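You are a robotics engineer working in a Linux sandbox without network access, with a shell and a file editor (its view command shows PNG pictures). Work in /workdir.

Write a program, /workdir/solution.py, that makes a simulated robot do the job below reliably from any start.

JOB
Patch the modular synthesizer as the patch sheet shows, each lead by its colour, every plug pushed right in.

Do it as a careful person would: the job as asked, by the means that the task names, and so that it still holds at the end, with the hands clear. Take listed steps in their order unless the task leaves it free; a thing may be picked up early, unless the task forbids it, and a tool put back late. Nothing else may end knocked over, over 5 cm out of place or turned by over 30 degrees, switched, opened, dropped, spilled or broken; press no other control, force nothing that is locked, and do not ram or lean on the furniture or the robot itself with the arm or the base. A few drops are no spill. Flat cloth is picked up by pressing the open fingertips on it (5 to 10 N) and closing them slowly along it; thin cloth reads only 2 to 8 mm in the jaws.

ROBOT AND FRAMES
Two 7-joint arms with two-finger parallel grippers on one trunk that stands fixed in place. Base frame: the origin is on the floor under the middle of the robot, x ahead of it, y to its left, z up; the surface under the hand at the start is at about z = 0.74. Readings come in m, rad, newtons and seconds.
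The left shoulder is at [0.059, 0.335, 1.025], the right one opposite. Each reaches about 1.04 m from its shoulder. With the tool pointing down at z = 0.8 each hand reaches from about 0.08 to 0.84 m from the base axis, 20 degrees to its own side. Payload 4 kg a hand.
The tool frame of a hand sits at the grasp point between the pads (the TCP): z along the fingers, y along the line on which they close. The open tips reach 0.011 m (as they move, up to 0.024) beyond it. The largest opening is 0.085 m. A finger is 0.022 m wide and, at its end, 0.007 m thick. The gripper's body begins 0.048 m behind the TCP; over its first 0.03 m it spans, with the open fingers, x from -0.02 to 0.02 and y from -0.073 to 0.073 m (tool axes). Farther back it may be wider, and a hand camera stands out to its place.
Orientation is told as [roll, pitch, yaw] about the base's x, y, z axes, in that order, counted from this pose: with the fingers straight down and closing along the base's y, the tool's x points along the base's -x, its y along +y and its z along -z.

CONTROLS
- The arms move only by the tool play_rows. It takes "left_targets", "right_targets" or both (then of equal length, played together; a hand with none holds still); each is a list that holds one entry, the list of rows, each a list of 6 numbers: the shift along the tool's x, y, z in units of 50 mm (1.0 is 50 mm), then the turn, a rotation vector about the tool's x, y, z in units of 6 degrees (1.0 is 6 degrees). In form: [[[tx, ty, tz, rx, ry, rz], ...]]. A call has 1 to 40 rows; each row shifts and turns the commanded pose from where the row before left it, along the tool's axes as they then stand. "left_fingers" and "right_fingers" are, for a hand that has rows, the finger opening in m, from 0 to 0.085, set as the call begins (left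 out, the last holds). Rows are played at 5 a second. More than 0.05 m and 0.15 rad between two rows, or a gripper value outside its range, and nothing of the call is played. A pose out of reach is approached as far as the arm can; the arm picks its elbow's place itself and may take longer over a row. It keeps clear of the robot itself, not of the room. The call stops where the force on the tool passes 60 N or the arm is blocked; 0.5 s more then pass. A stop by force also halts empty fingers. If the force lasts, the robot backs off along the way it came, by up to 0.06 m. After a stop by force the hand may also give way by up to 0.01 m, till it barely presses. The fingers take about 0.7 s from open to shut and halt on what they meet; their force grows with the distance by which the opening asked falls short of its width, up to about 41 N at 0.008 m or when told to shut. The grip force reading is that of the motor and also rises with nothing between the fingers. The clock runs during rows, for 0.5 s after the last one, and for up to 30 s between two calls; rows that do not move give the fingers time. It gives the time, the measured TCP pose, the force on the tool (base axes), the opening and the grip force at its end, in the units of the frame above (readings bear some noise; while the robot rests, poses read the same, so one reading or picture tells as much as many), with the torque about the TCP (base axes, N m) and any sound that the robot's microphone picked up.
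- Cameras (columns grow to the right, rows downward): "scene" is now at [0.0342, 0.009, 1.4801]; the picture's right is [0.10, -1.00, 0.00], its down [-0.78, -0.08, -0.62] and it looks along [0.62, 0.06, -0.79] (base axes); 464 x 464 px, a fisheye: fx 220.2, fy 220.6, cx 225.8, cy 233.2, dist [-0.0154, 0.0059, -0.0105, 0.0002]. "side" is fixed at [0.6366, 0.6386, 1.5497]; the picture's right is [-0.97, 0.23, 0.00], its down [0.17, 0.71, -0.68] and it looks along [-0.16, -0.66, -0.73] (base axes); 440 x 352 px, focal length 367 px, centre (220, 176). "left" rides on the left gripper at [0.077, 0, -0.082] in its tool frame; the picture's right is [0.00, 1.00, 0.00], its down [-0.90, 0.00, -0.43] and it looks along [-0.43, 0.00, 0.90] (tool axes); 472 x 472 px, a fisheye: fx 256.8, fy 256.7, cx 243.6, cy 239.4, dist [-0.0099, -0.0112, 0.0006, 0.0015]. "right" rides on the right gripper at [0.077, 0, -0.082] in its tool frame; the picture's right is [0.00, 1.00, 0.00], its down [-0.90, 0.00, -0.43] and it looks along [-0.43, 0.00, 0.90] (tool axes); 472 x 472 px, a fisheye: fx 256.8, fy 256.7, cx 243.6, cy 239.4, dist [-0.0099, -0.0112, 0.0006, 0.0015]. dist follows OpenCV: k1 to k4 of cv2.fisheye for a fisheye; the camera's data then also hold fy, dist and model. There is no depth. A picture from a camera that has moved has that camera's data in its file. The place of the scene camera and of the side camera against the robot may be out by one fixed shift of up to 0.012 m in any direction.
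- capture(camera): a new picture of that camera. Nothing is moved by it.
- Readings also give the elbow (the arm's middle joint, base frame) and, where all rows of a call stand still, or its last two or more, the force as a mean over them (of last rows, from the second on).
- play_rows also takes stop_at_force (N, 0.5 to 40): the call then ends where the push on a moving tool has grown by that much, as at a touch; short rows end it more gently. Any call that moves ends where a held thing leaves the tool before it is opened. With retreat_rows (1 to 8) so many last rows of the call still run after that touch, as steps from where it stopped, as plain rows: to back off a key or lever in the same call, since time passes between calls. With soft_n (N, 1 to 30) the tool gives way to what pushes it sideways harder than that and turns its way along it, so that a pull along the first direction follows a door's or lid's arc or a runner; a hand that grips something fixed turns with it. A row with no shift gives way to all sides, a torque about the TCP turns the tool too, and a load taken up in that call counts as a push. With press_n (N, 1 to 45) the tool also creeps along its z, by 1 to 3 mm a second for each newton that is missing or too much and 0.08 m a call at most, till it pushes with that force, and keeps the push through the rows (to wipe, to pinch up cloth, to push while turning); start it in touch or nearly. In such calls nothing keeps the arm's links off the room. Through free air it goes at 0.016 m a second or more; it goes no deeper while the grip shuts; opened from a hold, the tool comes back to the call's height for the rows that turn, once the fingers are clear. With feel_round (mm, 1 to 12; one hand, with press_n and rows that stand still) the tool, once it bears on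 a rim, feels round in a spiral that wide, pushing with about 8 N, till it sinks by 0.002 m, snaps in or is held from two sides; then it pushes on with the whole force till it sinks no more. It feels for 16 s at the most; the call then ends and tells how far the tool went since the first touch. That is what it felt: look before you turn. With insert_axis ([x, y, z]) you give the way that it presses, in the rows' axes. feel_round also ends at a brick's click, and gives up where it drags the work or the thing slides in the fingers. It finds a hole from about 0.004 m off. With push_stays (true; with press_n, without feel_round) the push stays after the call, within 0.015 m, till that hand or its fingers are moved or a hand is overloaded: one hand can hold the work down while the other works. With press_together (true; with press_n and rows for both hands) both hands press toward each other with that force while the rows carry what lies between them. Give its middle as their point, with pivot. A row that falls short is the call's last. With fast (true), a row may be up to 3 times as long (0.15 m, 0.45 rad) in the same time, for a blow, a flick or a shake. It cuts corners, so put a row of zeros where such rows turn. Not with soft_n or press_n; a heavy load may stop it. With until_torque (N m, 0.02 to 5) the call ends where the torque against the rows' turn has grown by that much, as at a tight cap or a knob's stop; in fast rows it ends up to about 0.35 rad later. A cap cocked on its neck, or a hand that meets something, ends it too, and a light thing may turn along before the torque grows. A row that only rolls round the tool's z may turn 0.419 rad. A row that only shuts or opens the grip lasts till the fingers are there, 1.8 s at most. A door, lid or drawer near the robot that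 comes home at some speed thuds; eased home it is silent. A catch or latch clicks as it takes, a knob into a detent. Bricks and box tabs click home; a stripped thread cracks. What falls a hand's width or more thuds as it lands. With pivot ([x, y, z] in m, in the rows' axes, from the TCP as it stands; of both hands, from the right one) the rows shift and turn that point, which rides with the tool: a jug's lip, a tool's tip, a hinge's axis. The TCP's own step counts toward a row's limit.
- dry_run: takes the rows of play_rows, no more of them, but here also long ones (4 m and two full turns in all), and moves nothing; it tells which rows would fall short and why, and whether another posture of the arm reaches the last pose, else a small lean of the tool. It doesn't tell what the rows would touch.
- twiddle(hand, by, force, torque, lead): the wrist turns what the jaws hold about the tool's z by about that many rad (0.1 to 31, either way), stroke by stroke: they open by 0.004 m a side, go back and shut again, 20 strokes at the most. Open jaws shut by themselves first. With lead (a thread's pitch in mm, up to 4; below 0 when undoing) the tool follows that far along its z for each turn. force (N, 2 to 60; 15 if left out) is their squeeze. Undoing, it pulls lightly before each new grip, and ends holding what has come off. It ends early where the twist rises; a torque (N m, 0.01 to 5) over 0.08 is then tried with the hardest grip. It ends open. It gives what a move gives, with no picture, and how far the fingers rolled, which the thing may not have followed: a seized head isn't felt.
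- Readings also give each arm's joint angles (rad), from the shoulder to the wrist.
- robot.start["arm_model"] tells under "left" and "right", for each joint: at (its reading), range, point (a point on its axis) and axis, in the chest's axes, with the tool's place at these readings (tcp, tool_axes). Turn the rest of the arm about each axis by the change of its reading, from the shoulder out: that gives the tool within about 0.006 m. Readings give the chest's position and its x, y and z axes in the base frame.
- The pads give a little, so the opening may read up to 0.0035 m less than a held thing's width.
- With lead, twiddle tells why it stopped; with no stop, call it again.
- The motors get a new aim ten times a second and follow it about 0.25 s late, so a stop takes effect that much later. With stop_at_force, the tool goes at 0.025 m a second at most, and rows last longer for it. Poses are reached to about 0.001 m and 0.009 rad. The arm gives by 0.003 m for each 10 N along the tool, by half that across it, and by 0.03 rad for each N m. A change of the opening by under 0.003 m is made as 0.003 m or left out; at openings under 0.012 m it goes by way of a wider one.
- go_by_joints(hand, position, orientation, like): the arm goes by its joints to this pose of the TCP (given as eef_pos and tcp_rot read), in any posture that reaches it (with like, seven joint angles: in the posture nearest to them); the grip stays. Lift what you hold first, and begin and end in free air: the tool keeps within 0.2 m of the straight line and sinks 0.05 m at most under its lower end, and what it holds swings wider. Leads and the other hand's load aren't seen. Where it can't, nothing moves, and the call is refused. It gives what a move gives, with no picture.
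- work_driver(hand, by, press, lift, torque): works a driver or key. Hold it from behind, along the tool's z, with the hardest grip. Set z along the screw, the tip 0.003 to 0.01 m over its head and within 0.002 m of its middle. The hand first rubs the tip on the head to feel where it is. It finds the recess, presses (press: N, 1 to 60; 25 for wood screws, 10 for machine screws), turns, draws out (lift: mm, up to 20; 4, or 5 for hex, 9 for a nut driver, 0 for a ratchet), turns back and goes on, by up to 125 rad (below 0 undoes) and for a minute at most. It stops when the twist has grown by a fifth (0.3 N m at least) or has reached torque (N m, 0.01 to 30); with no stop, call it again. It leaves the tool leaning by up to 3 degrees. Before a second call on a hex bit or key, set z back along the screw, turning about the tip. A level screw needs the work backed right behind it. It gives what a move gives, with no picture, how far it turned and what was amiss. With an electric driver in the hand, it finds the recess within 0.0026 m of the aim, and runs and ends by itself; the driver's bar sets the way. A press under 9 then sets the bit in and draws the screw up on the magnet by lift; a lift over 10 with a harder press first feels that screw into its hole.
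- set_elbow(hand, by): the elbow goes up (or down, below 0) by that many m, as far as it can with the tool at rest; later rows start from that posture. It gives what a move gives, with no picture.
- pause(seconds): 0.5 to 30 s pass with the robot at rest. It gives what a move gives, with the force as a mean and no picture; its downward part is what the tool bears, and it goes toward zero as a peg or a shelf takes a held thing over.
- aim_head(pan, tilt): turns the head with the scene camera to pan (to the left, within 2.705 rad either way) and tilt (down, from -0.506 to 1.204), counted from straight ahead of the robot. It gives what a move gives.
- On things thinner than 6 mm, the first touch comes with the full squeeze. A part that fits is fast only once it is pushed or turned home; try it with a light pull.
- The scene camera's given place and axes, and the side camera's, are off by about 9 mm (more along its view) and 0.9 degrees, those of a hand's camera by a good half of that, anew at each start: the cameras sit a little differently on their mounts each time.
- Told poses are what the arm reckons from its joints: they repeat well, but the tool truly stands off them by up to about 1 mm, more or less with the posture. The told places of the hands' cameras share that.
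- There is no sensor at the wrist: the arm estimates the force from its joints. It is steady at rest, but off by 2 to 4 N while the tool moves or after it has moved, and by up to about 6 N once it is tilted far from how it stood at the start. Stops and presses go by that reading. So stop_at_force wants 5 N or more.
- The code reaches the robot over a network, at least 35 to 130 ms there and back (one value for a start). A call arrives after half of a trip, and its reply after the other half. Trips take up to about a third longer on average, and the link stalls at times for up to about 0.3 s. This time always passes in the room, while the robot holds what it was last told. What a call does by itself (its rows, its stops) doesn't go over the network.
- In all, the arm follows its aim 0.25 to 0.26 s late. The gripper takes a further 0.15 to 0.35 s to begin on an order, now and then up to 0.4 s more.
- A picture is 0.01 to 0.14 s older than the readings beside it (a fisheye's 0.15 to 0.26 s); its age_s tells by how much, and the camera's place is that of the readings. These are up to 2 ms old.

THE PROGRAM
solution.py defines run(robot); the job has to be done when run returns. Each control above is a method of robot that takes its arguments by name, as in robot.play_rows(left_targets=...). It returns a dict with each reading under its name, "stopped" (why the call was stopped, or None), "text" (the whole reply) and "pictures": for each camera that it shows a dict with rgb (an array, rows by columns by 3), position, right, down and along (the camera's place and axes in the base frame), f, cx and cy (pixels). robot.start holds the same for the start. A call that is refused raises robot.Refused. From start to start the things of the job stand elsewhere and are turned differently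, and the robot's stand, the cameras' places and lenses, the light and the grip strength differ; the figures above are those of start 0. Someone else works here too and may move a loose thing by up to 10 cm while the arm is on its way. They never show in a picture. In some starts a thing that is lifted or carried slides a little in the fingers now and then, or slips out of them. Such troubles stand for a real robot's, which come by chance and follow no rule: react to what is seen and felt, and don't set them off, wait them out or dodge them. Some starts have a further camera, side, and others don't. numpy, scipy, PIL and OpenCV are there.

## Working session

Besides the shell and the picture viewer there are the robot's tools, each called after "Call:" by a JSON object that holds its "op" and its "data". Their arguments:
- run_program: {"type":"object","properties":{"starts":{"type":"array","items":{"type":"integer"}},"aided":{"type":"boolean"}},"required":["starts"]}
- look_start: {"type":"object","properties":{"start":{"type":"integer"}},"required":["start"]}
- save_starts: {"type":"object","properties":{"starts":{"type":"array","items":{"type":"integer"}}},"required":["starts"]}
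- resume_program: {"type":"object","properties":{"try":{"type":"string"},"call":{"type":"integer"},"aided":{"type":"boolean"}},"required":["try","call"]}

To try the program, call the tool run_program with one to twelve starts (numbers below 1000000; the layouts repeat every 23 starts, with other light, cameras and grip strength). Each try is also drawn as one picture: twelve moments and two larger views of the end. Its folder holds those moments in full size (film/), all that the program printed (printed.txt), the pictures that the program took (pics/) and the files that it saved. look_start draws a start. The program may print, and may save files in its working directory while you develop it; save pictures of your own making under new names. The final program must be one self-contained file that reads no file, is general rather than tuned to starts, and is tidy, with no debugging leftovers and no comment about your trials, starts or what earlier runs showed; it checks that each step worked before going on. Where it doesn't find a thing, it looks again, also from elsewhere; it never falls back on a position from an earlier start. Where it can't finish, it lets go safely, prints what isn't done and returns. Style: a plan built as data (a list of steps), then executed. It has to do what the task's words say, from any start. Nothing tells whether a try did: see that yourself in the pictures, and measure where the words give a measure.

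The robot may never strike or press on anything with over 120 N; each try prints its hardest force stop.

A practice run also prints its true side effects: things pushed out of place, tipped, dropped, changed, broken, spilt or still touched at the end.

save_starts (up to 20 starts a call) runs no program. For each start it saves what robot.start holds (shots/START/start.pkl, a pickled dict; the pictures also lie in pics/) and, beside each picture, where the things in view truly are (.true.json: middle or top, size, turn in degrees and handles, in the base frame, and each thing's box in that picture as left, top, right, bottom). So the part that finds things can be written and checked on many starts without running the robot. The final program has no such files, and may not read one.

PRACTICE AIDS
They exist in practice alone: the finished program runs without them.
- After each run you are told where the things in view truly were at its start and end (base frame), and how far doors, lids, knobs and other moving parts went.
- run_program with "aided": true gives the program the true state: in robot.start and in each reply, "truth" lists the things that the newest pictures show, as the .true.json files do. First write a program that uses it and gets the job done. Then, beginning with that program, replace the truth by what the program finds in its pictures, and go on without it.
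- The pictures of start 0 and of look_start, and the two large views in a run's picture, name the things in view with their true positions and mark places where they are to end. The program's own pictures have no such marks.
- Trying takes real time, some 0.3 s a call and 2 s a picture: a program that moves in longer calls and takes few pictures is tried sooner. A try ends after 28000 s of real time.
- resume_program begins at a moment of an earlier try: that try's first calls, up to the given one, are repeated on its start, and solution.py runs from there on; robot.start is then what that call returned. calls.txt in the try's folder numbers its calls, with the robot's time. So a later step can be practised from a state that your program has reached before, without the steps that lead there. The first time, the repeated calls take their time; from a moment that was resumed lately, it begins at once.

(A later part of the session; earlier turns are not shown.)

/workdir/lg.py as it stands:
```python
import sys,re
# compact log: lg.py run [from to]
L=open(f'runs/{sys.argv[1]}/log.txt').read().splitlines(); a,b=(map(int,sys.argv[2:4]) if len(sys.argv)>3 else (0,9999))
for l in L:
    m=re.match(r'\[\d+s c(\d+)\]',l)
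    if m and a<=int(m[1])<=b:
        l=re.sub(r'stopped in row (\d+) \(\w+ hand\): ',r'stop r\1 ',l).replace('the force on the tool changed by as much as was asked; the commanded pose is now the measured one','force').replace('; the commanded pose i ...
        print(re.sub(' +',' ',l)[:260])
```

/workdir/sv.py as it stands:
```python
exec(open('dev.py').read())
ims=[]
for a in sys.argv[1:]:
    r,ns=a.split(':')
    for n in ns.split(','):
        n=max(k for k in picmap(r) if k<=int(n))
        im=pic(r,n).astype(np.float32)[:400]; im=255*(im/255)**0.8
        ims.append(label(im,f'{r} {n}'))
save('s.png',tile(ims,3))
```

View /workdir/runs/026_start19/film.png

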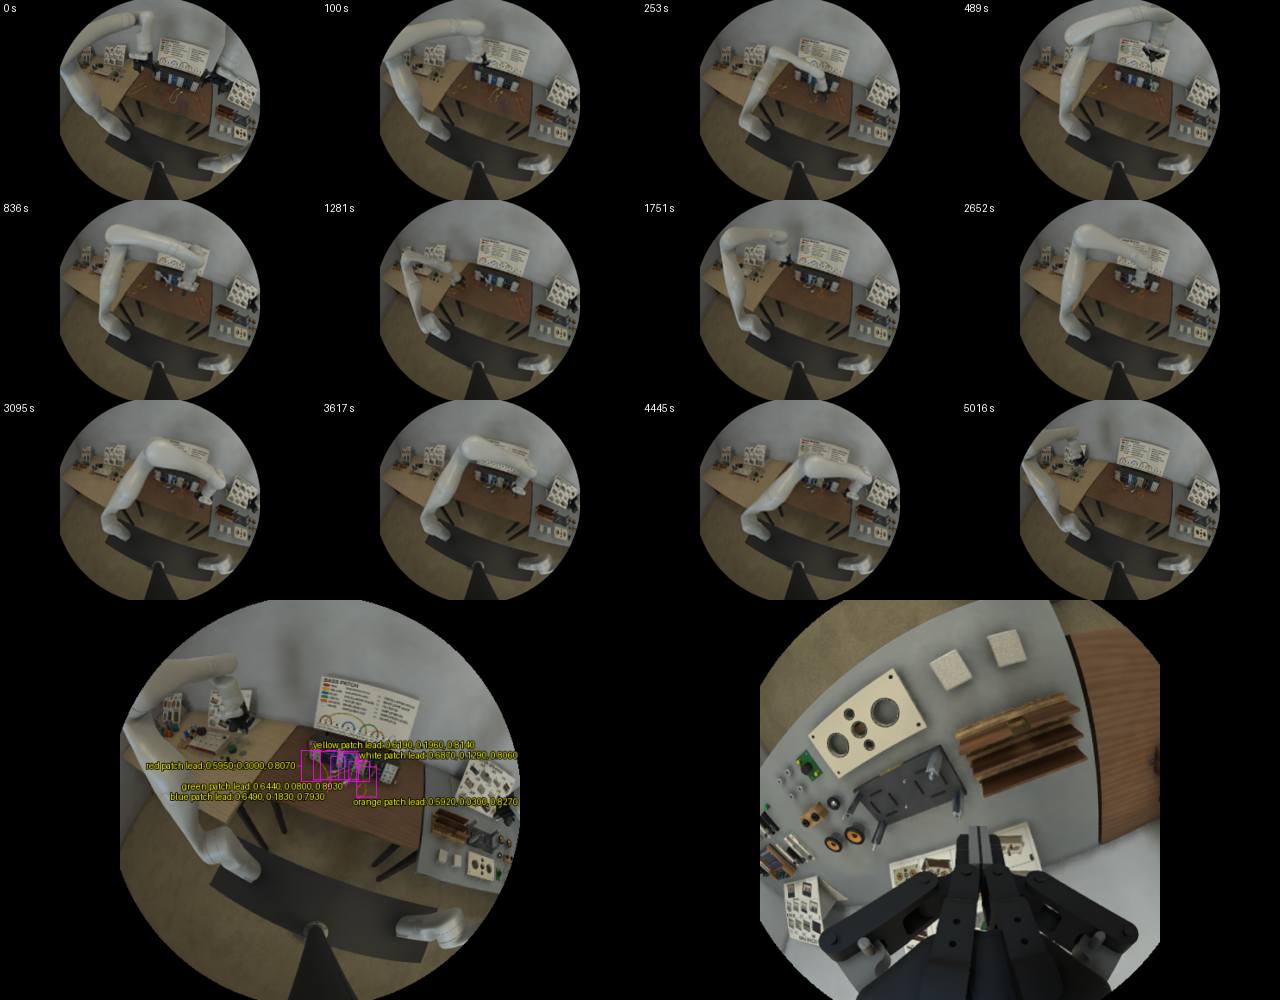

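```bash
cd /workdir && python lg.py 026_start19 30 432 | grep -v 'play press' | cut -c1-215 | head -120
```

```text
[79s c33] find green [29, 31, 33] (-123.8,107.7,6.1) y19.1 p-1.5 ov 0.86 | (-113.7,175.2,7.0) y26.0 p-4.0 ov 0.84 TRUE (-111.6,176.4,6.0) y26 t0 | (-123.0,108.7,6.0) y19 t0
[79s c33] settled (-123.8,107.7,6.0) y19.1 p-0.0 
[79s c33] settled (-113.7,175.2,6.0) y26.0 p-0.0 
[86s c37] find green [37] (-125.2,107.8,6.0) y19.1 p-0.4 ov 0.84 TRUE (-111.6,176.4,6.0) y26 t0 | (-123.0,108.7,6.0) y19 t0
[86s c37] aim due (-123.8,107.7,6.0) y19.1 p-0.0 shift [0. 0. 0.]
[86s c37] pick left green lean 22.0 cost 0.1 q [ 0.3 0.7 -0. 1.9 -2.2 -0.3 -1.6]
[89s c39] gripped 0.012 tool err [ 0.4 0.3 -0.2]
[92s c40] way green jack 10 y -0.09 lift [-0.14 -0.23] cost 8.0
[107s c42] hoisted (-175.2,90.7,498.6) y-0.2 p0.2 q [-0.1 0.2 -0.6 1.1 -2.9 -1.6 -0.4] 0.012
[121s c46] share green 1.0 TRUE (-177.4,-207.7,7.0) y11 t3 | (-48.9,-88.8,141.0) y-0 t0
[138s c60] find red [56, 58, 60] (-77.4,51.1,7.2) y-2.0 p-3.9 ov 0.85 | (-71.3,-0.7,7.1) y-2.6 p-4.5 ov 0.83 TRUE (-75.3,51.4,6.0) y-2 t0 | (-68.6,-0.6,6.0) y-2 t0
[138s c60] settled (-77.4,51.1,6.0) y-2.0 p0.0 
[138s c60] settled (-71.3,-0.7,6.0) y-2.6 p0.0 crowded
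[145s c64] find red [64] (-78.6,51.7,6.0) y-1.5 p-0.4 ov 0.83 TRUE (-75.3,51.4,6.0) y-2 t0 | (-68.6,-0.6,6.0) y-2 t0
[145s c64] aim due (-77.4,51.1,6.0) y-2.0 p-0.0 shift [0. 0. 0.]
[145s c64] pick left red lean 22.0 cost 0.0 q [ 0.1 0.8 -0.3 1.8 -2.1 -0.4 -1.2]
[149s c66] gripped 0.012 tool err [-0.1 0.3 0.5]
[151s c67] way red jack 0 y 0.21 direct [-0.0613 0. ] cost 1.4
[154s c69] share red 1.0 TRUE (-47.7,210.2,140.0) y-0 t0 | (-68.4,5.4,8.0) y-58 t0
[171s c83] find red [79, 81, 83] (-64.4,9.1,6.7) y-63.7 p0.8 ov 0.87 TRUE (-12.7,210.1,108.0) y-0 t0 | (-64.2,9.5,8.0) y-63 t0
[171s c83] settled (-64.4,9.1,6.0) y-63.7 p0.0 
[180s c87] find red [87] (-64.8,8.1,6.0) y-63.7 p-0.3 ov 0.84 TRUE (-12.7,210.1,108.0) y-0 t0 | (-64.2,9.5,8.0) y-63 t0
[180s c87] aim due (-64.4,9.1,6.0) y-63.7 p0.0 shift [0. 0. 0.]
[180s c87] pick left red lean 22.0 cost 1.4 q [-0.3 1.1 -1. 1.5 -2.2 -0.7 0.3]
[185s c89] gripped 0.0168 tool err [-0.5 0.7 0.4]
[190s c92] share red 1.0 TRUE (-12.7,210.1,108.0) y-0 t0 | (-48.9,151.2,141.0) y1 t0
[212s c108] find blue [104, 106, 108] (-159.0,-165.2,7.0) y6.3 p-3.2 ov 0.81 | (-165.5,-111.6,7.3) y6.3 p-4.0 ov 0.81 TRUE (-163.0,-111.6,6.0) y6 t0 | (-157.3,-165.6,6.0) y6 t0
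[212s c108] settled (-159.0,-165.2,6.0) y6.3 p-0.0 
[212s c108] settled (-165.5,-111.6,6.0) y6.3 p-0.0 crowded
[218s c112] find blue [112] (-165.4,-111.6,6.0) y6.3 p-0.3 ov 0.81 TRUE (-163.0,-111.6,6.0) y6 t0 | (-157.3,-165.6,6.0) y6 t0
[218s c112] aim due (-165.5,-111.6,6.0) y6.3 p-0.0 shift [0. 0. 0.]
[218s c112] pick left blue lean 16.0 cost 0.0 q [ 0.5 0.8 -0.4 1.6 -2.3 -0.7 -1.5]
[222s c114] gripped 0.012 tool err [-0. 0.2 0.9]
[224s c115] way blue jack 6 y 0.03 direct [-0.149 -0.1652] cost 0.0
[227s c117] share blue 0.62 TRUE (-46.4,30.2,139.0) y-0 t-1 | (-147.2,-155.9,8.0) y-78 t0
[243s c130] find blue [126, 128, 130] (-138.4,-152.4,5.1) y-82.4 p1.6 ov 0.86 TRUE (-13.4,30.1,108.0) y-0 t-1 | (-138.0,-151.9,6.0) y-83 t0
[243s c130] settled (-138.4,-152.4,6.0) y-82.4 p0.0 
[251s c134] find blue [134] (-140.4,-151.9,6.0) y-83.9 p-0.4 ov 0.85 TRUE (-13.4,30.1,108.0) y-0 t-1 | (-138.0,-151.9,6.0) y-83 t0
[251s c134] aim due (-138.4,-152.4,6.0) y-82.4 p-0.0 shift [0. 0. 0.]
[251s c134] pick left blue lean 22.0 cost 1.1 q [-0.1 1.2 -1.1 1.5 -2.2 -0.8 0.3]
[255s c136] gripped 0.012 tool err [ 0.4 -0.6 0.1]
[260s c139] share blue 1.0 TRUE (-13.4,30.1,108.0) y-0 t-1 | (-49.2,90.2,140.0) y-0 t0
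[276s c151] find white [147, 149, 151] (-30.5,-43.6,6.5) y-33.9 p-2.0 ov 0.80 | (-59.7,-88.8,6.0) y-33.6 p-1.0 ov 0.77 TRUE (-28.3,-43.5,6.0) y-34 t0 | (-58.5,-88.4,6.0) y-34 t0
[276s c151] settled (-30.5,-43.6,6.0) y-33.9 p0.0 
[276s c151] settled (-59.7,-88.8,6.0) y-33.6 p0.0 
[284s c155] find white [155] (-60.7,-88.4,6.0) y-33.3 p-0.3 ov 0.84 | (-31.4,-43.2,6.0) y-34.2 p-0.1 ov 0.83 TRUE (-28.3,-43.5,6.0) y-34 t0 | (-58.5,-88.4,6.0) y-34 t0
[284s c155] aim due (-59.7,-88.8,6.0) y-33.6 p-0.0 shift [0. 0. 0.]
[284s c155] pick left white lean 22.0 cost 0.4 q [ 0.1 1. -0.6 1.6 -2.1 -0.5 -0.6]
[289s c157] gripped 0.012 tool err [-0.4 -0.3 0.1]
[291s c158] way white jack 12 y -0.15 lift [-0.1 -0.04] cost 3.0
[308s c160] hoisted (-158.5,-56.0,498.3) y0.1 p-0.0 q [ 0.3 0.5 -0.7 0.7 -2.5 -1.8 -0.8] 0.012
[319s c164] share white 1.0 TRUE (-63.6,-1.3,21.0) y-100 t54 | (-48.2,-148.8,139.0) y-0 t0
[335s c177] find white [173, 175, 177] (-67.0,-6.8,24.1) y106.7 p51.4 ov 0.86 TRUE (-66.2,-2.2,21.0) y-88 t55 | (-14.2,-149.9,108.0) y-0 t0
[335s c177] settled (-67.0,-6.8,23.6) y106.7 p53.4 crowded
[335s c177] >> lay anew white
[346s c180] pick left white lean 22.0 cost 0.0 q [ 0.4 0.9 -0.6 1.1 -2.3 -1. -1.1]
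[350s c182] gripped 0.012 tool err [ 0.5 -0. 0.9]
[352s c183] play {'heard': 'pop'} (-50.1,-150.0,107.8) y0.2 p-0.2 [ 2 -1 0] TRUE (-50.2,-149.8,107.0) y-0 t0
[352s c183] way white jack 13 y -0.18 lift [-0.1 -0.07] cost 3.0
[373s c186] hoisted (-160.9,-147.3,505.3) y0.5 p-7.3 q [ 0.5 0.5 -0.7 0.8 -2.4 -1.6 -0.9] 0.012
[384s c190] share white 1.0 TRUE (-81.6,-30.6,26.0) y-55 t70 | (-50.3,-179.8,139.0) y-0 t0
[401s c204] find white [200, 202, 204] (-81.0,-33.1,30.5) y136.8 p67.3 ov 0.82 TRUE (-81.8,-29.8,27.0) y-49 t70 | (-14.3,-179.9,108.0) y-0 t0
[401s c204] settled (-81.0,-33.1,26.8) y136.8 p69.3 crowded
[417s c208] find white [208] (-69.8,-48.9,6.0) y140.1 p0.0 ov 0.65 TRUE (-86.9,-32.8,27.0) y-47 t70 | (-14.3,-179.9,108.0) y-0 t0
[417s c208] aim due (-81.0,-33.1,26.8) y96.8 p69.3 shift [0. 0. 0.]
[417s c208] pick left white lean 22.0 cost 8.9 q [-0.4 1. -0.7 2. -2.7 0.3 -2.3]
[421s c210] gripped 0.012 tool err [-0.3 0.3 0.7]
[428s c213] share white 1.0 TRUE (-51.2,-149.8,142.0) y0 t-2 | (-14.3,-179.9,108.0) y-0 t0
[445s c227] find green [223, 225, 227] TRUE (-99.3,30.8,23.0) y-104 t62 | (-13.9,-89.9,108.0) y-0 t0
[445s c227] >> the green lead is not where it was expected
[449s c230] find green [230] (-90.8,30.9,6.0) y-159.8 p0.0 ov 0.86 | (-17.5,-90.8,6.0) y-14.8 p-0.0 ov 0.65 | (-12.2,-110.7,6.0) y-31.2 p-0.0 ov 0.60 TRUE (-99.3,30.8,23.0) y-104 t62 | (-13.9,-89.9,108.0) y-0 t0
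[454s c236] find green [232, 234, 236] (-100.5,28.6,26.4) y-153.4 p60.2 ov 0.84 | (-84.9,-67.0,100.6) y144.5 p14.6 ov 0.60 TRUE (-99.3,30.8,23.0) y-104 t62 | (-13.9,-89.9,108.0) y-0 t0
[454s c236] settled (-100.5,28.6,25.6) y-153.4 p62.2 
[454s c236] >> lay anew green
[466s c239] pick left green lean 22.0 cost 0.0 q [ 0.1 1. -1. 1.2 -1.9 -1.1 -1.2]
[470s c241] gripped 0.012 tool err [-0.1 -0.1 0.2]
[472s c242] play {'heard': 'pop'} (-49.3,-90.0,108.4) y0.1 p-0.0 [2 0 1] TRUE (-48.9,-89.8,108.0) y1 t0
[472s c242] way green jack 7 y 0.0 lift [-0.1 -0.08] cost 3.3
[493s c246] hoisted (-161.4,-90.3,502.9) y0.3 p0.1 q [ 0.4 0.6 -1.1 0.6 -2.1 -1.9 -0.9] 0.012
[504s c250] share green 1.0 TRUE (-77.9,-83.7,25.0) y126 t75 | (-49.6,0.2,139.0) y-0 t0
[521s c264] find green [260, 262, 264] (-79.8,-81.4,26.9) y-125.2 p74.0 ov 0.89 TRUE (-77.9,-83.7,25.0) y126 t75 | (-13.6,0.1,108.0) y-0 t0
[521s c264] settled (-79.8,-81.4,27.6) y-125.2 p76.0 crowded
[521s c264] >> lay anew green
[532s c267] pick left green lean 22.0 cost 0.0 q [-0.1 0.9 -1. 1.4 -2. -1. -1.2]
[535s c269] gripped 0.012 tool err [-0.3 -0.1 0.4]
[537s c270] play {'heard': 'pop'} (-49.1,-0.5,107.8) y0.3 p-0.0 [ 2 -1 0] TRUE (-48.6,0.2,107.0) y1 t0
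[537s c270] way green jack 7 y 0.0 lift [-0.1 -0.08] cost 8.6
[558s c273] hoisted (-158.6,-0.3,499.8) y-0.2 p-0.0 q [-0. 0.5 -1.2 0.8 -2.3 -1.8 -0.8] 0.012
[569s c277] share green 1.0 TRUE (-98.9,-93.2,23.0) y14 t10 | (-48.6,1.2,139.0) y1 t0
[586s c291] find green [287, 289, 291] (-91.6,-91.4,24.0) y-166.5 p12.3 ov 0.86 TRUE (-94.9,-92.2,23.0) y13 t12 | (-13.6,0.1,108.0) y-0 t0
[586s c291] settled (-91.6,-91.4,22.0) y-166.5 p14.3 
[586s c291] >> lay anew green
[595s c294] pick left green lean 22.0 cost 0.0 q [-0.1 0.9 -1. 1.4 -2. -1. -1.2]
[599s c296] gripped 0.012 tool err [ 0. -0.2 -0.1]
[601s c297] play {'heard': 'pop'} (-48.6,-0.4,108.9) y0.1 p0.1 [ 1 1 -1] TRUE (-47.6,0.2,109.0) y-0 t0
[601s c297] way green jack 7 y 0.0 lift [-0.1 -0.11] cost 9.8
[621s c300] hoisted (-157.6,-0.8,499.8) y-0.0 p0.1 q [-0. 0.5 -1.3 0.8 -2.3 -1.8 -0.8] 0.012
[632s c304] share green 1.0 TRUE (-79.8,-95.6,12.0) y-24 t24 | (-49.6,1.2,140.0) y-0 t0
[650s c318] find green [314, 316, 318] (-82.1,-95.0,15.9) y-42.4 p13.5 ov 0.76 TRUE (-79.8,-95.6,12.0) y-24 t24 | (-13.6,0.1,108.0) y-0 t0
[650s c318] settled (-82.1,-95.0,9.2) y-42.4 p15.5 
[662s c322] find green [322] TRUE (-84.5,-120.0,9.0) y-40 t8 | (-13.6,0.1,108.0) y-0 t0
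[662s c322] aim due (-82.1,-95.0,9.2) y-42.4 p15.5 shift [0. 0. 0.]
[662s c322] pick left green lean 22.0 cost 0.9 q [ 0. 1.2 -1.2 1.2 -2. -1.2 -0.4]
[667s c325] >> the fingers closed to 0.0 mm, not on the green plug
[672s c328] find green [328] (-91.7,-125.3,6.0) y-50.4 p-0.0 ov 0.77 TRUE (-89.2,-125.7,7.0) y-51 t2 | (-13.6,0.1,108.0) y-0 t0
[675s c330] find green [330] (-90.0,-126.1,6.0) y-51.4 p-0.0 ov 0.87 TRUE (-89.2,-125.7,7.0) y-51 t2 | (-13.6,0.1,108.0) y-0 t0
[680s c336] find green [332, 334, 336] (-89.8,-125.9,5.2) y-51.5 p1.6 ov 0.81 TRUE (-89.2,-125.7,7.0) y-51 t2 | (-13.6,0.1,108.0) y-0 t0
[680s c336] settled (-89.8,-125.9,6.0) y-51.5 p0.0 
[690s c340] find green [340] (-96.2,-138.1,6.0) y-41.2 p-0.3 ov 0.73 TRUE (-93.5,-139.0,6.0) y-41 t0 | (-13.6,0.1,108.0) y-0 t0
[692s c341] aim due (-89.8,-125.9,6.0) y-31.5 p0.0 shift [ -7.1 -11.7 0. ]
[692s c341] pick left green lean 22.0 cost 2.2 q [ 0. 1.1 -1. 1.6 -1.7 -0.8 -1. ]
[696s c343] gripped 0.012 tool err [ 0.2 0.9 -0.2]
[700s c346] share green 1.0 TRUE (-43.9,-90.8,141.0) y-0 t0 | (-13.6,0.1,108.0) y-0 t0
[714s c355] play row 7 (left hand): the arm was blocked {'heard': 'pop, pop, thud'} (-65.6,-11.0,158.7) y-6.5 p-0.7 [ 0 -4 0] TRUE (-13.9,-88.9,108.0) y-1 t0 | (-13.6,0.1,108.0) y-0 t0
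[714s c355] >> the left hand did not get where it was sent: stop r7 the arm was blocked
[720s c362] share white 0.62 
[720s c362] share white 0.25 
[728s c367] pick left red lean 22.0 cost 0.0 q [-0.6 0.9 -1. 1.6 -2. -0.9 -0.8]
[732s c369] gripped 0.012 tool err [-0.6 -0.3 -0. ]
[743s c376] pick left red lean 22.0 cost 0.0 q [-0.4 0.9 -1. 1.6 -2. -0.9 -1. ]
```

```bash
cd /workdir && python sv.py 026_start19:27,56,103,148,177,205,224,236,264,291,318,350 && echo ok
```

```text
ok
```

View /workdir/v/s.png

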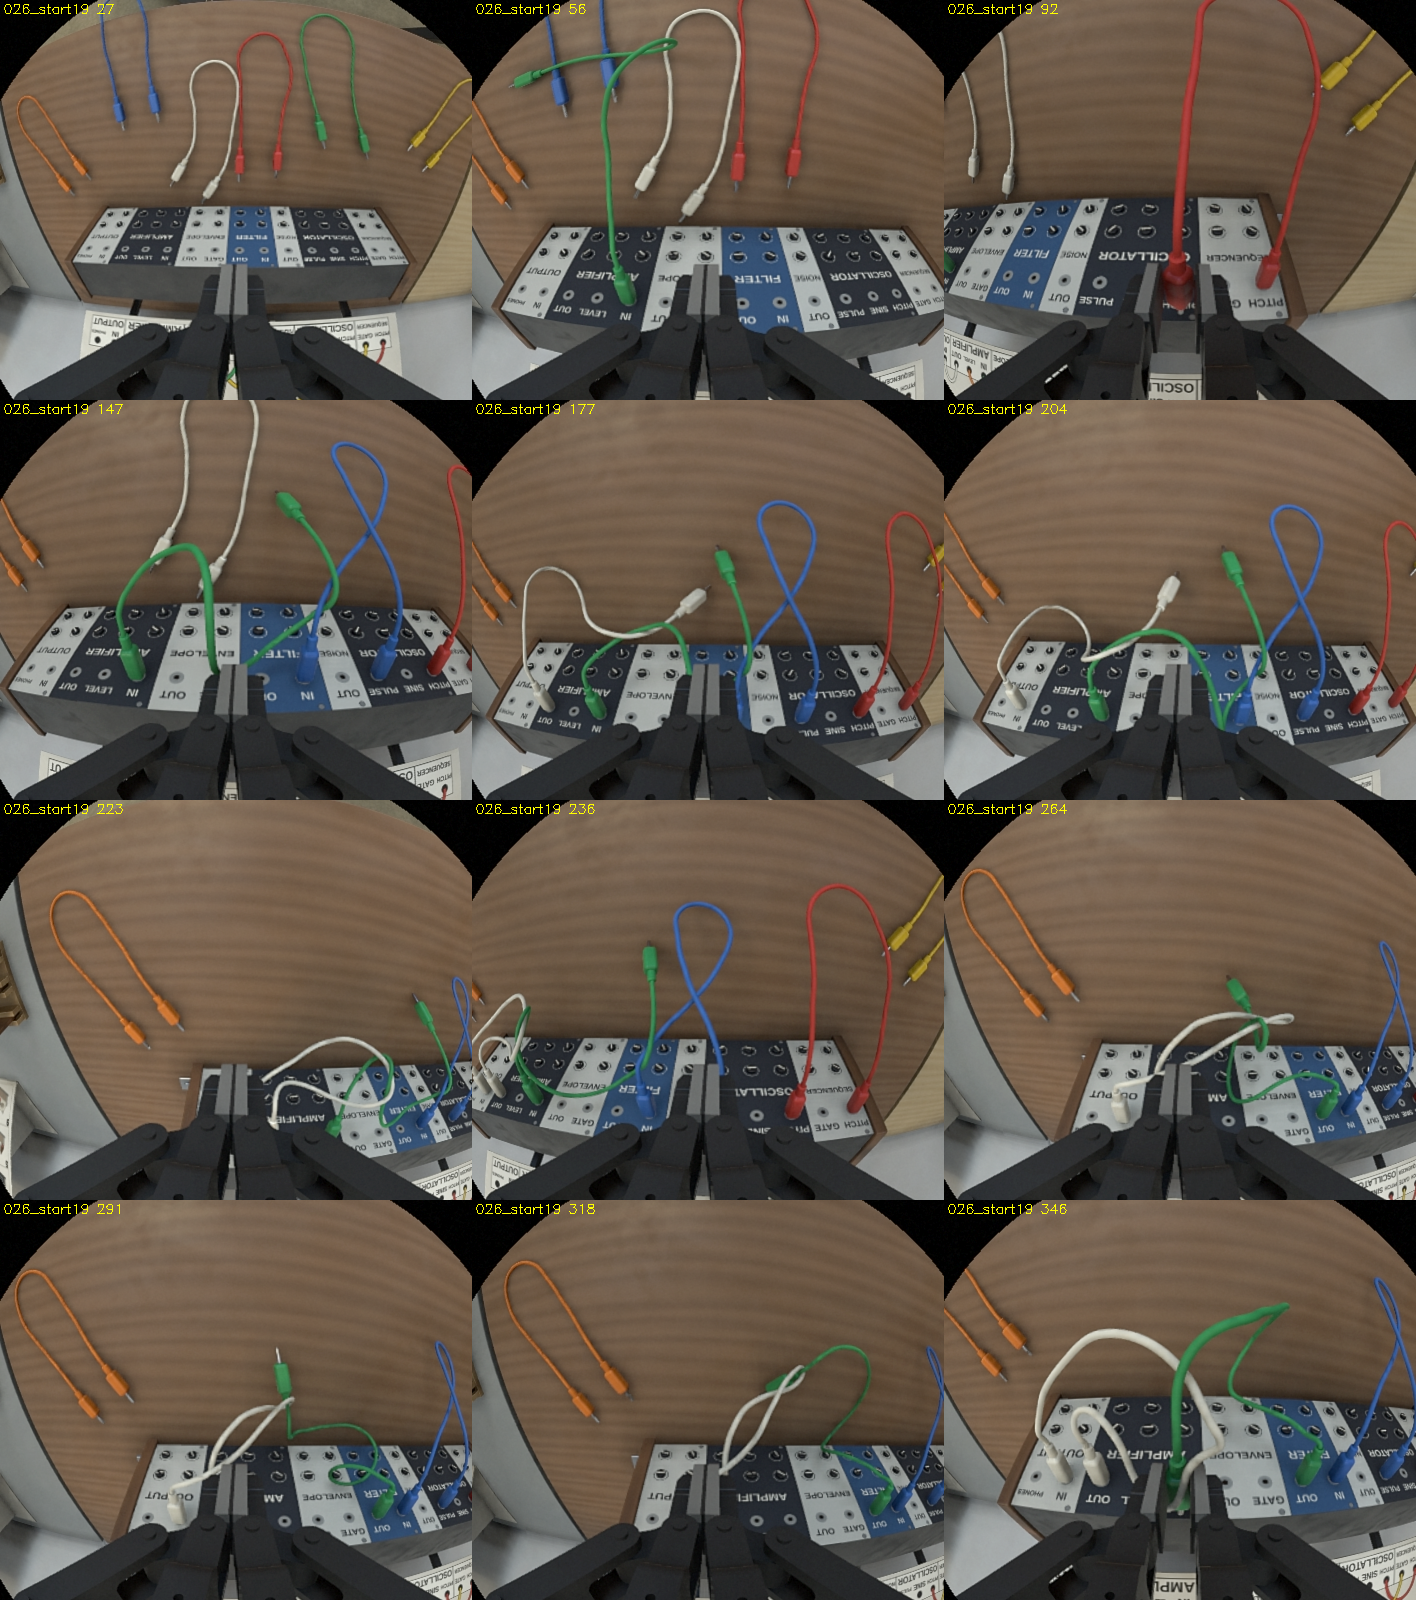

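```bash
cd /workdir && grep -E '>>|plan|way |pop' runs/026_start19/log.txt | cut -d']' -f2 | cut -c1-90 | sort | uniq -c | sort -rn | head -12; python lg.py 026_start19 432 560 | grep -E 'find|settled' | cut -c1-200 | head -14; python lg.py 026_start19 1500 1560 | grep -E 'find|settled' | cut -c1-200 | head; python lg.py 026_start8 100 150 | grep -v press | cut -c1-200; python sv.py 026_start19:362,446,1520 026_start8:112,132,138
```

```text
     99  >> the white lead lies where neither a plug nor its cable can be gripped
     99  >> lay out white
      4  plan b:white f:white i:None
      3  >> lay anew green
      2  way green jack 7 y 0.0 lift [-0.1  -0.08
      2  >> the fingers closed to 0.0 mm, not on the white plug
      1  way yellow jack 1 y 0.18 direct [-0.0941  0.3165
      1  way white jack 13 y -0.18 lift [-0.1  -0.07
      1  way white jack 12 y -0.15 lift [-0.1  -0.04
      1  way red jack 0 y 0.21 direct [-0.0613  0.    
      1  way orange jack 11 y -0.12 direct [-0.0465 -0.3024
      1  way green jack 7 y 0.0 lift [-0.1  -0.11
[830s c434] find white [434] (-83.9,42.8,6.0) y-121.6 p0.0 ov 0.79 | (-23.8,170.1,6.0) y68.8 p-0.0 ov 0.68 | (-48.3,105.6,6.0) y-117.4 p0.0 ov 0.63 TRUE (-62.4,73.3,39.0) y158 t81 | (-94.1,19.8,26.0) 
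[834s c436] find white [436] (-79.2,18.9,6.0) y178.3 p0.0 ov 0.76 | (-43.6,83.7,6.0) y6.0 p0.0 ov 0.71 | (-1.1,65.8,6.0) y47.5 p-0.0 ov 0.60 TRUE (-62.4,73.3,39.0) y158 t81 | (-94.1,19.8,26.0) y-33 t8
[836s c438] find white [438] (-72.7,28.3,6.0) y-161.5 p0.0 ov 0.82 | (-35.7,92.9,6.0) y15.5 p0.0 ov 0.68 TRUE (-62.4,73.3,39.0) y158 t81 | (-94.1,19.8,26.0) y-33 t82
[840s c440] find white [440] (-50.8,49.5,6.0) y121.1 p0.0 ov 0.76 | (-84.9,-3.5,6.0) y121.0 p0.0 ov 0.73 TRUE (-62.4,73.3,39.0) y158 t81 | (-94.1,19.8,26.0) y-33 t82
[843s c442] find white [442] (-73.2,10.1,6.0) y159.4 p0.0 ov 0.82 TRUE (-62.4,73.3,39.0) y158 t81 | (-94.1,19.8,26.0) y-33 t82
[849s c448] find white [444, 446, 448] (-93.3,17.7,30.2) y160.6 p78.5 ov 0.79 | (-67.6,73.5,42.7) y77.1 p83.4 ov 0.60 TRUE (-63.4,73.3,39.0) y158 t81 | (-94.1,19.8,26.0) y-33 t82
[849s c448] settled (-93.3,17.7,27.9) y160.6 p80.5 crowded
[849s c448] settled (-67.6,73.5,40.7) y77.1 p85.4 crowded
[882s c475] find white [475] (-84.2,42.9,6.0) y-121.9 p0.0 ov 0.80 | (-45.8,112.2,6.0) y74.2 p-0.0 ov 0.63 | (-31.5,150.9,6.0) y77.9 p-0.0 ov 0.61 TRUE (-63.4,73.3,39.0) y158 t81 | (-94.1,19.8,26.0) y
[885s c477] find white [477] (-78.5,19.0,6.0) y177.7 p0.0 ov 0.77 | (-42.2,84.3,6.0) y6.1 p0.0 ov 0.72 | (-60.2,20.2,6.0) y8.6 p-0.0 ov 0.58 TRUE (-63.4,73.3,39.0) y158 t81 | (-94.1,19.8,26.0) y-33 t8
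[888s c479] find white [479] (-72.2,28.4,6.0) y-161.9 p0.0 ov 0.83 | (-30.0,97.8,6.0) y-147.3 p0.0 ov 0.66 TRUE (-63.4,73.3,39.0) y158 t81 | (-94.1,19.8,26.0) y-33 t82
[891s c481] find white [481] (-51.2,49.4,6.0) y120.9 p0.0 ov 0.76 | (-85.1,-2.6,6.0) y121.0 p0.0 ov 0.74 TRUE (-63.4,73.3,39.0) y158 t81 | (-94.1,19.8,26.0) y-33 t82
[894s c483] find white [483] (-73.3,10.8,6.0) y158.2 p0.0 ov 0.83 TRUE (-63.4,73.3,39.0) y158 t81 | (-94.1,19.8,26.0) y-33 t82
[900s c489] find white [485, 487, 489] (-92.8,17.6,29.4) y160.3 p78.1 ov 0.82 | (-67.1,73.7,42.0) y82.8 p83.4 ov 0.60 TRUE (-63.4,73.3,39.0) y158 t81 | (-94.1,19.8,26.0) y-33 t82
[2214s c1531] find white [1531] (-87.3,0.8,6.0) y146.6 p0.0 ov 0.84 | (-54.9,59.8,6.0) y143.8 p0.0 ov 0.73 TRUE (-54.7,53.9,12.0) y147 t23 | (-89.2,2.7,6.0) y-32 t0
[2217s c1533] find white [1533] (-85.7,-0.2,6.0) y147.3 p0.0 ov 0.87 | (-53.5,53.4,6.0) y124.5 p0.0 ov 0.77 | (-42.2,43.0,6.0) y-42.6 p-0.0 ov 0.66 TRUE (-54.7,53.9,12.0) y147 t23 | (-89.2,2.7,6.0) y-
[2220s c1535] find white [1535] (-86.3,1.0,6.0) y149.0 p0.0 ov 0.86 | (-51.5,57.0,6.0) y136.4 p0.0 ov 0.72 | (-22.1,446.1,6.0) y0.1 p0.0 ov 0.60 TRUE (-54.7,53.9,12.0) y147 t23 | (-89.2,2.7,6.0) y-32 
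[2223s c1537] find white [1537] (-52.6,45.2,6.0) y113.1 p0.0 ov 0.81 | (-88.2,-3.2,6.0) y-60.2 p0.0 ov 0.62 TRUE (-54.7,53.9,12.0) y147 t23 | (-89.2,2.7,6.0) y-32 t0
[2230s c1543] find white [1539, 1541, 1543] (-86.5,-0.3,7.2) y148.1 p0.1 ov 0.88 | (-56.0,52.1,11.3) y110.2 p25.6 ov 0.60 TRUE (-54.7,53.9,12.0) y147 t23 | (-89.2,2.7,6.0) y-32 t0
[2230s c1543] settled (-86.5,-0.3,6.0) y148.1 p-0.0 
[2230s c1543] settled (-56.0,52.1,14.5) y110.2 p27.6 crowded
[201s c102] find white [98, 100, 102] (-123.8,74.0,17.7) y-140.1 p-23.8 ov 0.77 | (-133.9,84.1,10.5) y31.5 p-11.1 ov 0.70 TRUE (-130.7,87.0,6.0) y33 t0 | (-113.2,81.4,6.0) y51 t1
[212s c108] find white [104, 106, 108] (-130.2,85.5,8.4) y32.3 p-4.1 ov 0.79 | (-127.4,77.0,15.1) y-15.5 p55.3 ov 0.67 | (-116.4,82.0,6.2) y56.2 p0.3 ov 0.64 TRUE (-130.7,87.0,6.0) y33 t0 | (-113.2,81
[212s c108] settled (-130.2,85.5,6.0) y32.3 p-0.0 crowded
[212s c108] settled (-127.4,77.0,24.5) y-15.5 p57.3 crowded
[212s c108] >> lay out white
[221s c114] pinch (-220.5,-47.8,2.0) y0.0 p-0.0 -3.21 29
[230s c119] lane [-0.12 -0.04] opening 0.0032
[251s c123] hoisted (-237.7,-50.3,500.8) y45.2 p0.5 q [ 0.5 0.5 -0.6 0.6 -2.8 -1.9 -1.7] 0.0024
[271s c130] find white [130] (-101.1,-117.8,6.0) y3.9 p0.0 ov 0.79 | (-74.2,-76.3,6.0) y-19.9 p0.0 ov 0.76 TRUE (-96.4,-118.6,6.0) y-177 t0 | (-70.5,-79.6,7.0) y160 t3
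[274s c132] find white [132] (-74.6,-79.0,6.0) y-19.4 p-0.0 ov 0.82 | (-100.3,-120.9,6.0) y-0.2 p-0.0 ov 0.73 TRUE (-96.4,-118.6,6.0) y-177 t0 | (-70.5,-79.6,7.0) y160 t3
[279s c138] find white [134, 136, 138] (-75.3,-78.4,8.5) y-20.1 p-0.3 ov 0.82 | (-101.0,-119.3,8.6) y2.0 p-3.1 ov 0.81 TRUE (-96.4,-118.6,6.0) y-177 t0 | (-70.5,-79.6,7.0) y160 t3
[279s c138] settled (-75.3,-78.4,6.0) y-20.1 p0.0 
[279s c138] settled (-101.0,-119.3,6.0) y2.0 p-0.0 
[285s c142] find white [142] (-100.1,-118.6,6.0) y2.4 p-0.3 ov 0.79 TRUE (-96.4,-118.6,6.0) y-177 t0 | (-70.5,-79.6,7.0) y160 t3
[285s c142] aim due (-101.0,-119.3,6.0) y2.0 p0.0 shift [0. 0. 0.]
[285s c142] pick right white lean 22.0 cost 0.0 q [ 0.4 0.8 -0.1 1.8 -2.4 -0.3 -1.2]
[289s c144] gripped 0.0119 tool err [ 0.4 -0.3 -0.2]
[292s c145] way white jack 13 y -0.18 direct [-0.0653 -0.0784] cost 1.5
[294s c147] share white 1.0 TRUE (-50.5,-179.8,141.0) y0 t0 | (-71.4,-74.2,7.0) y-167 t0
```

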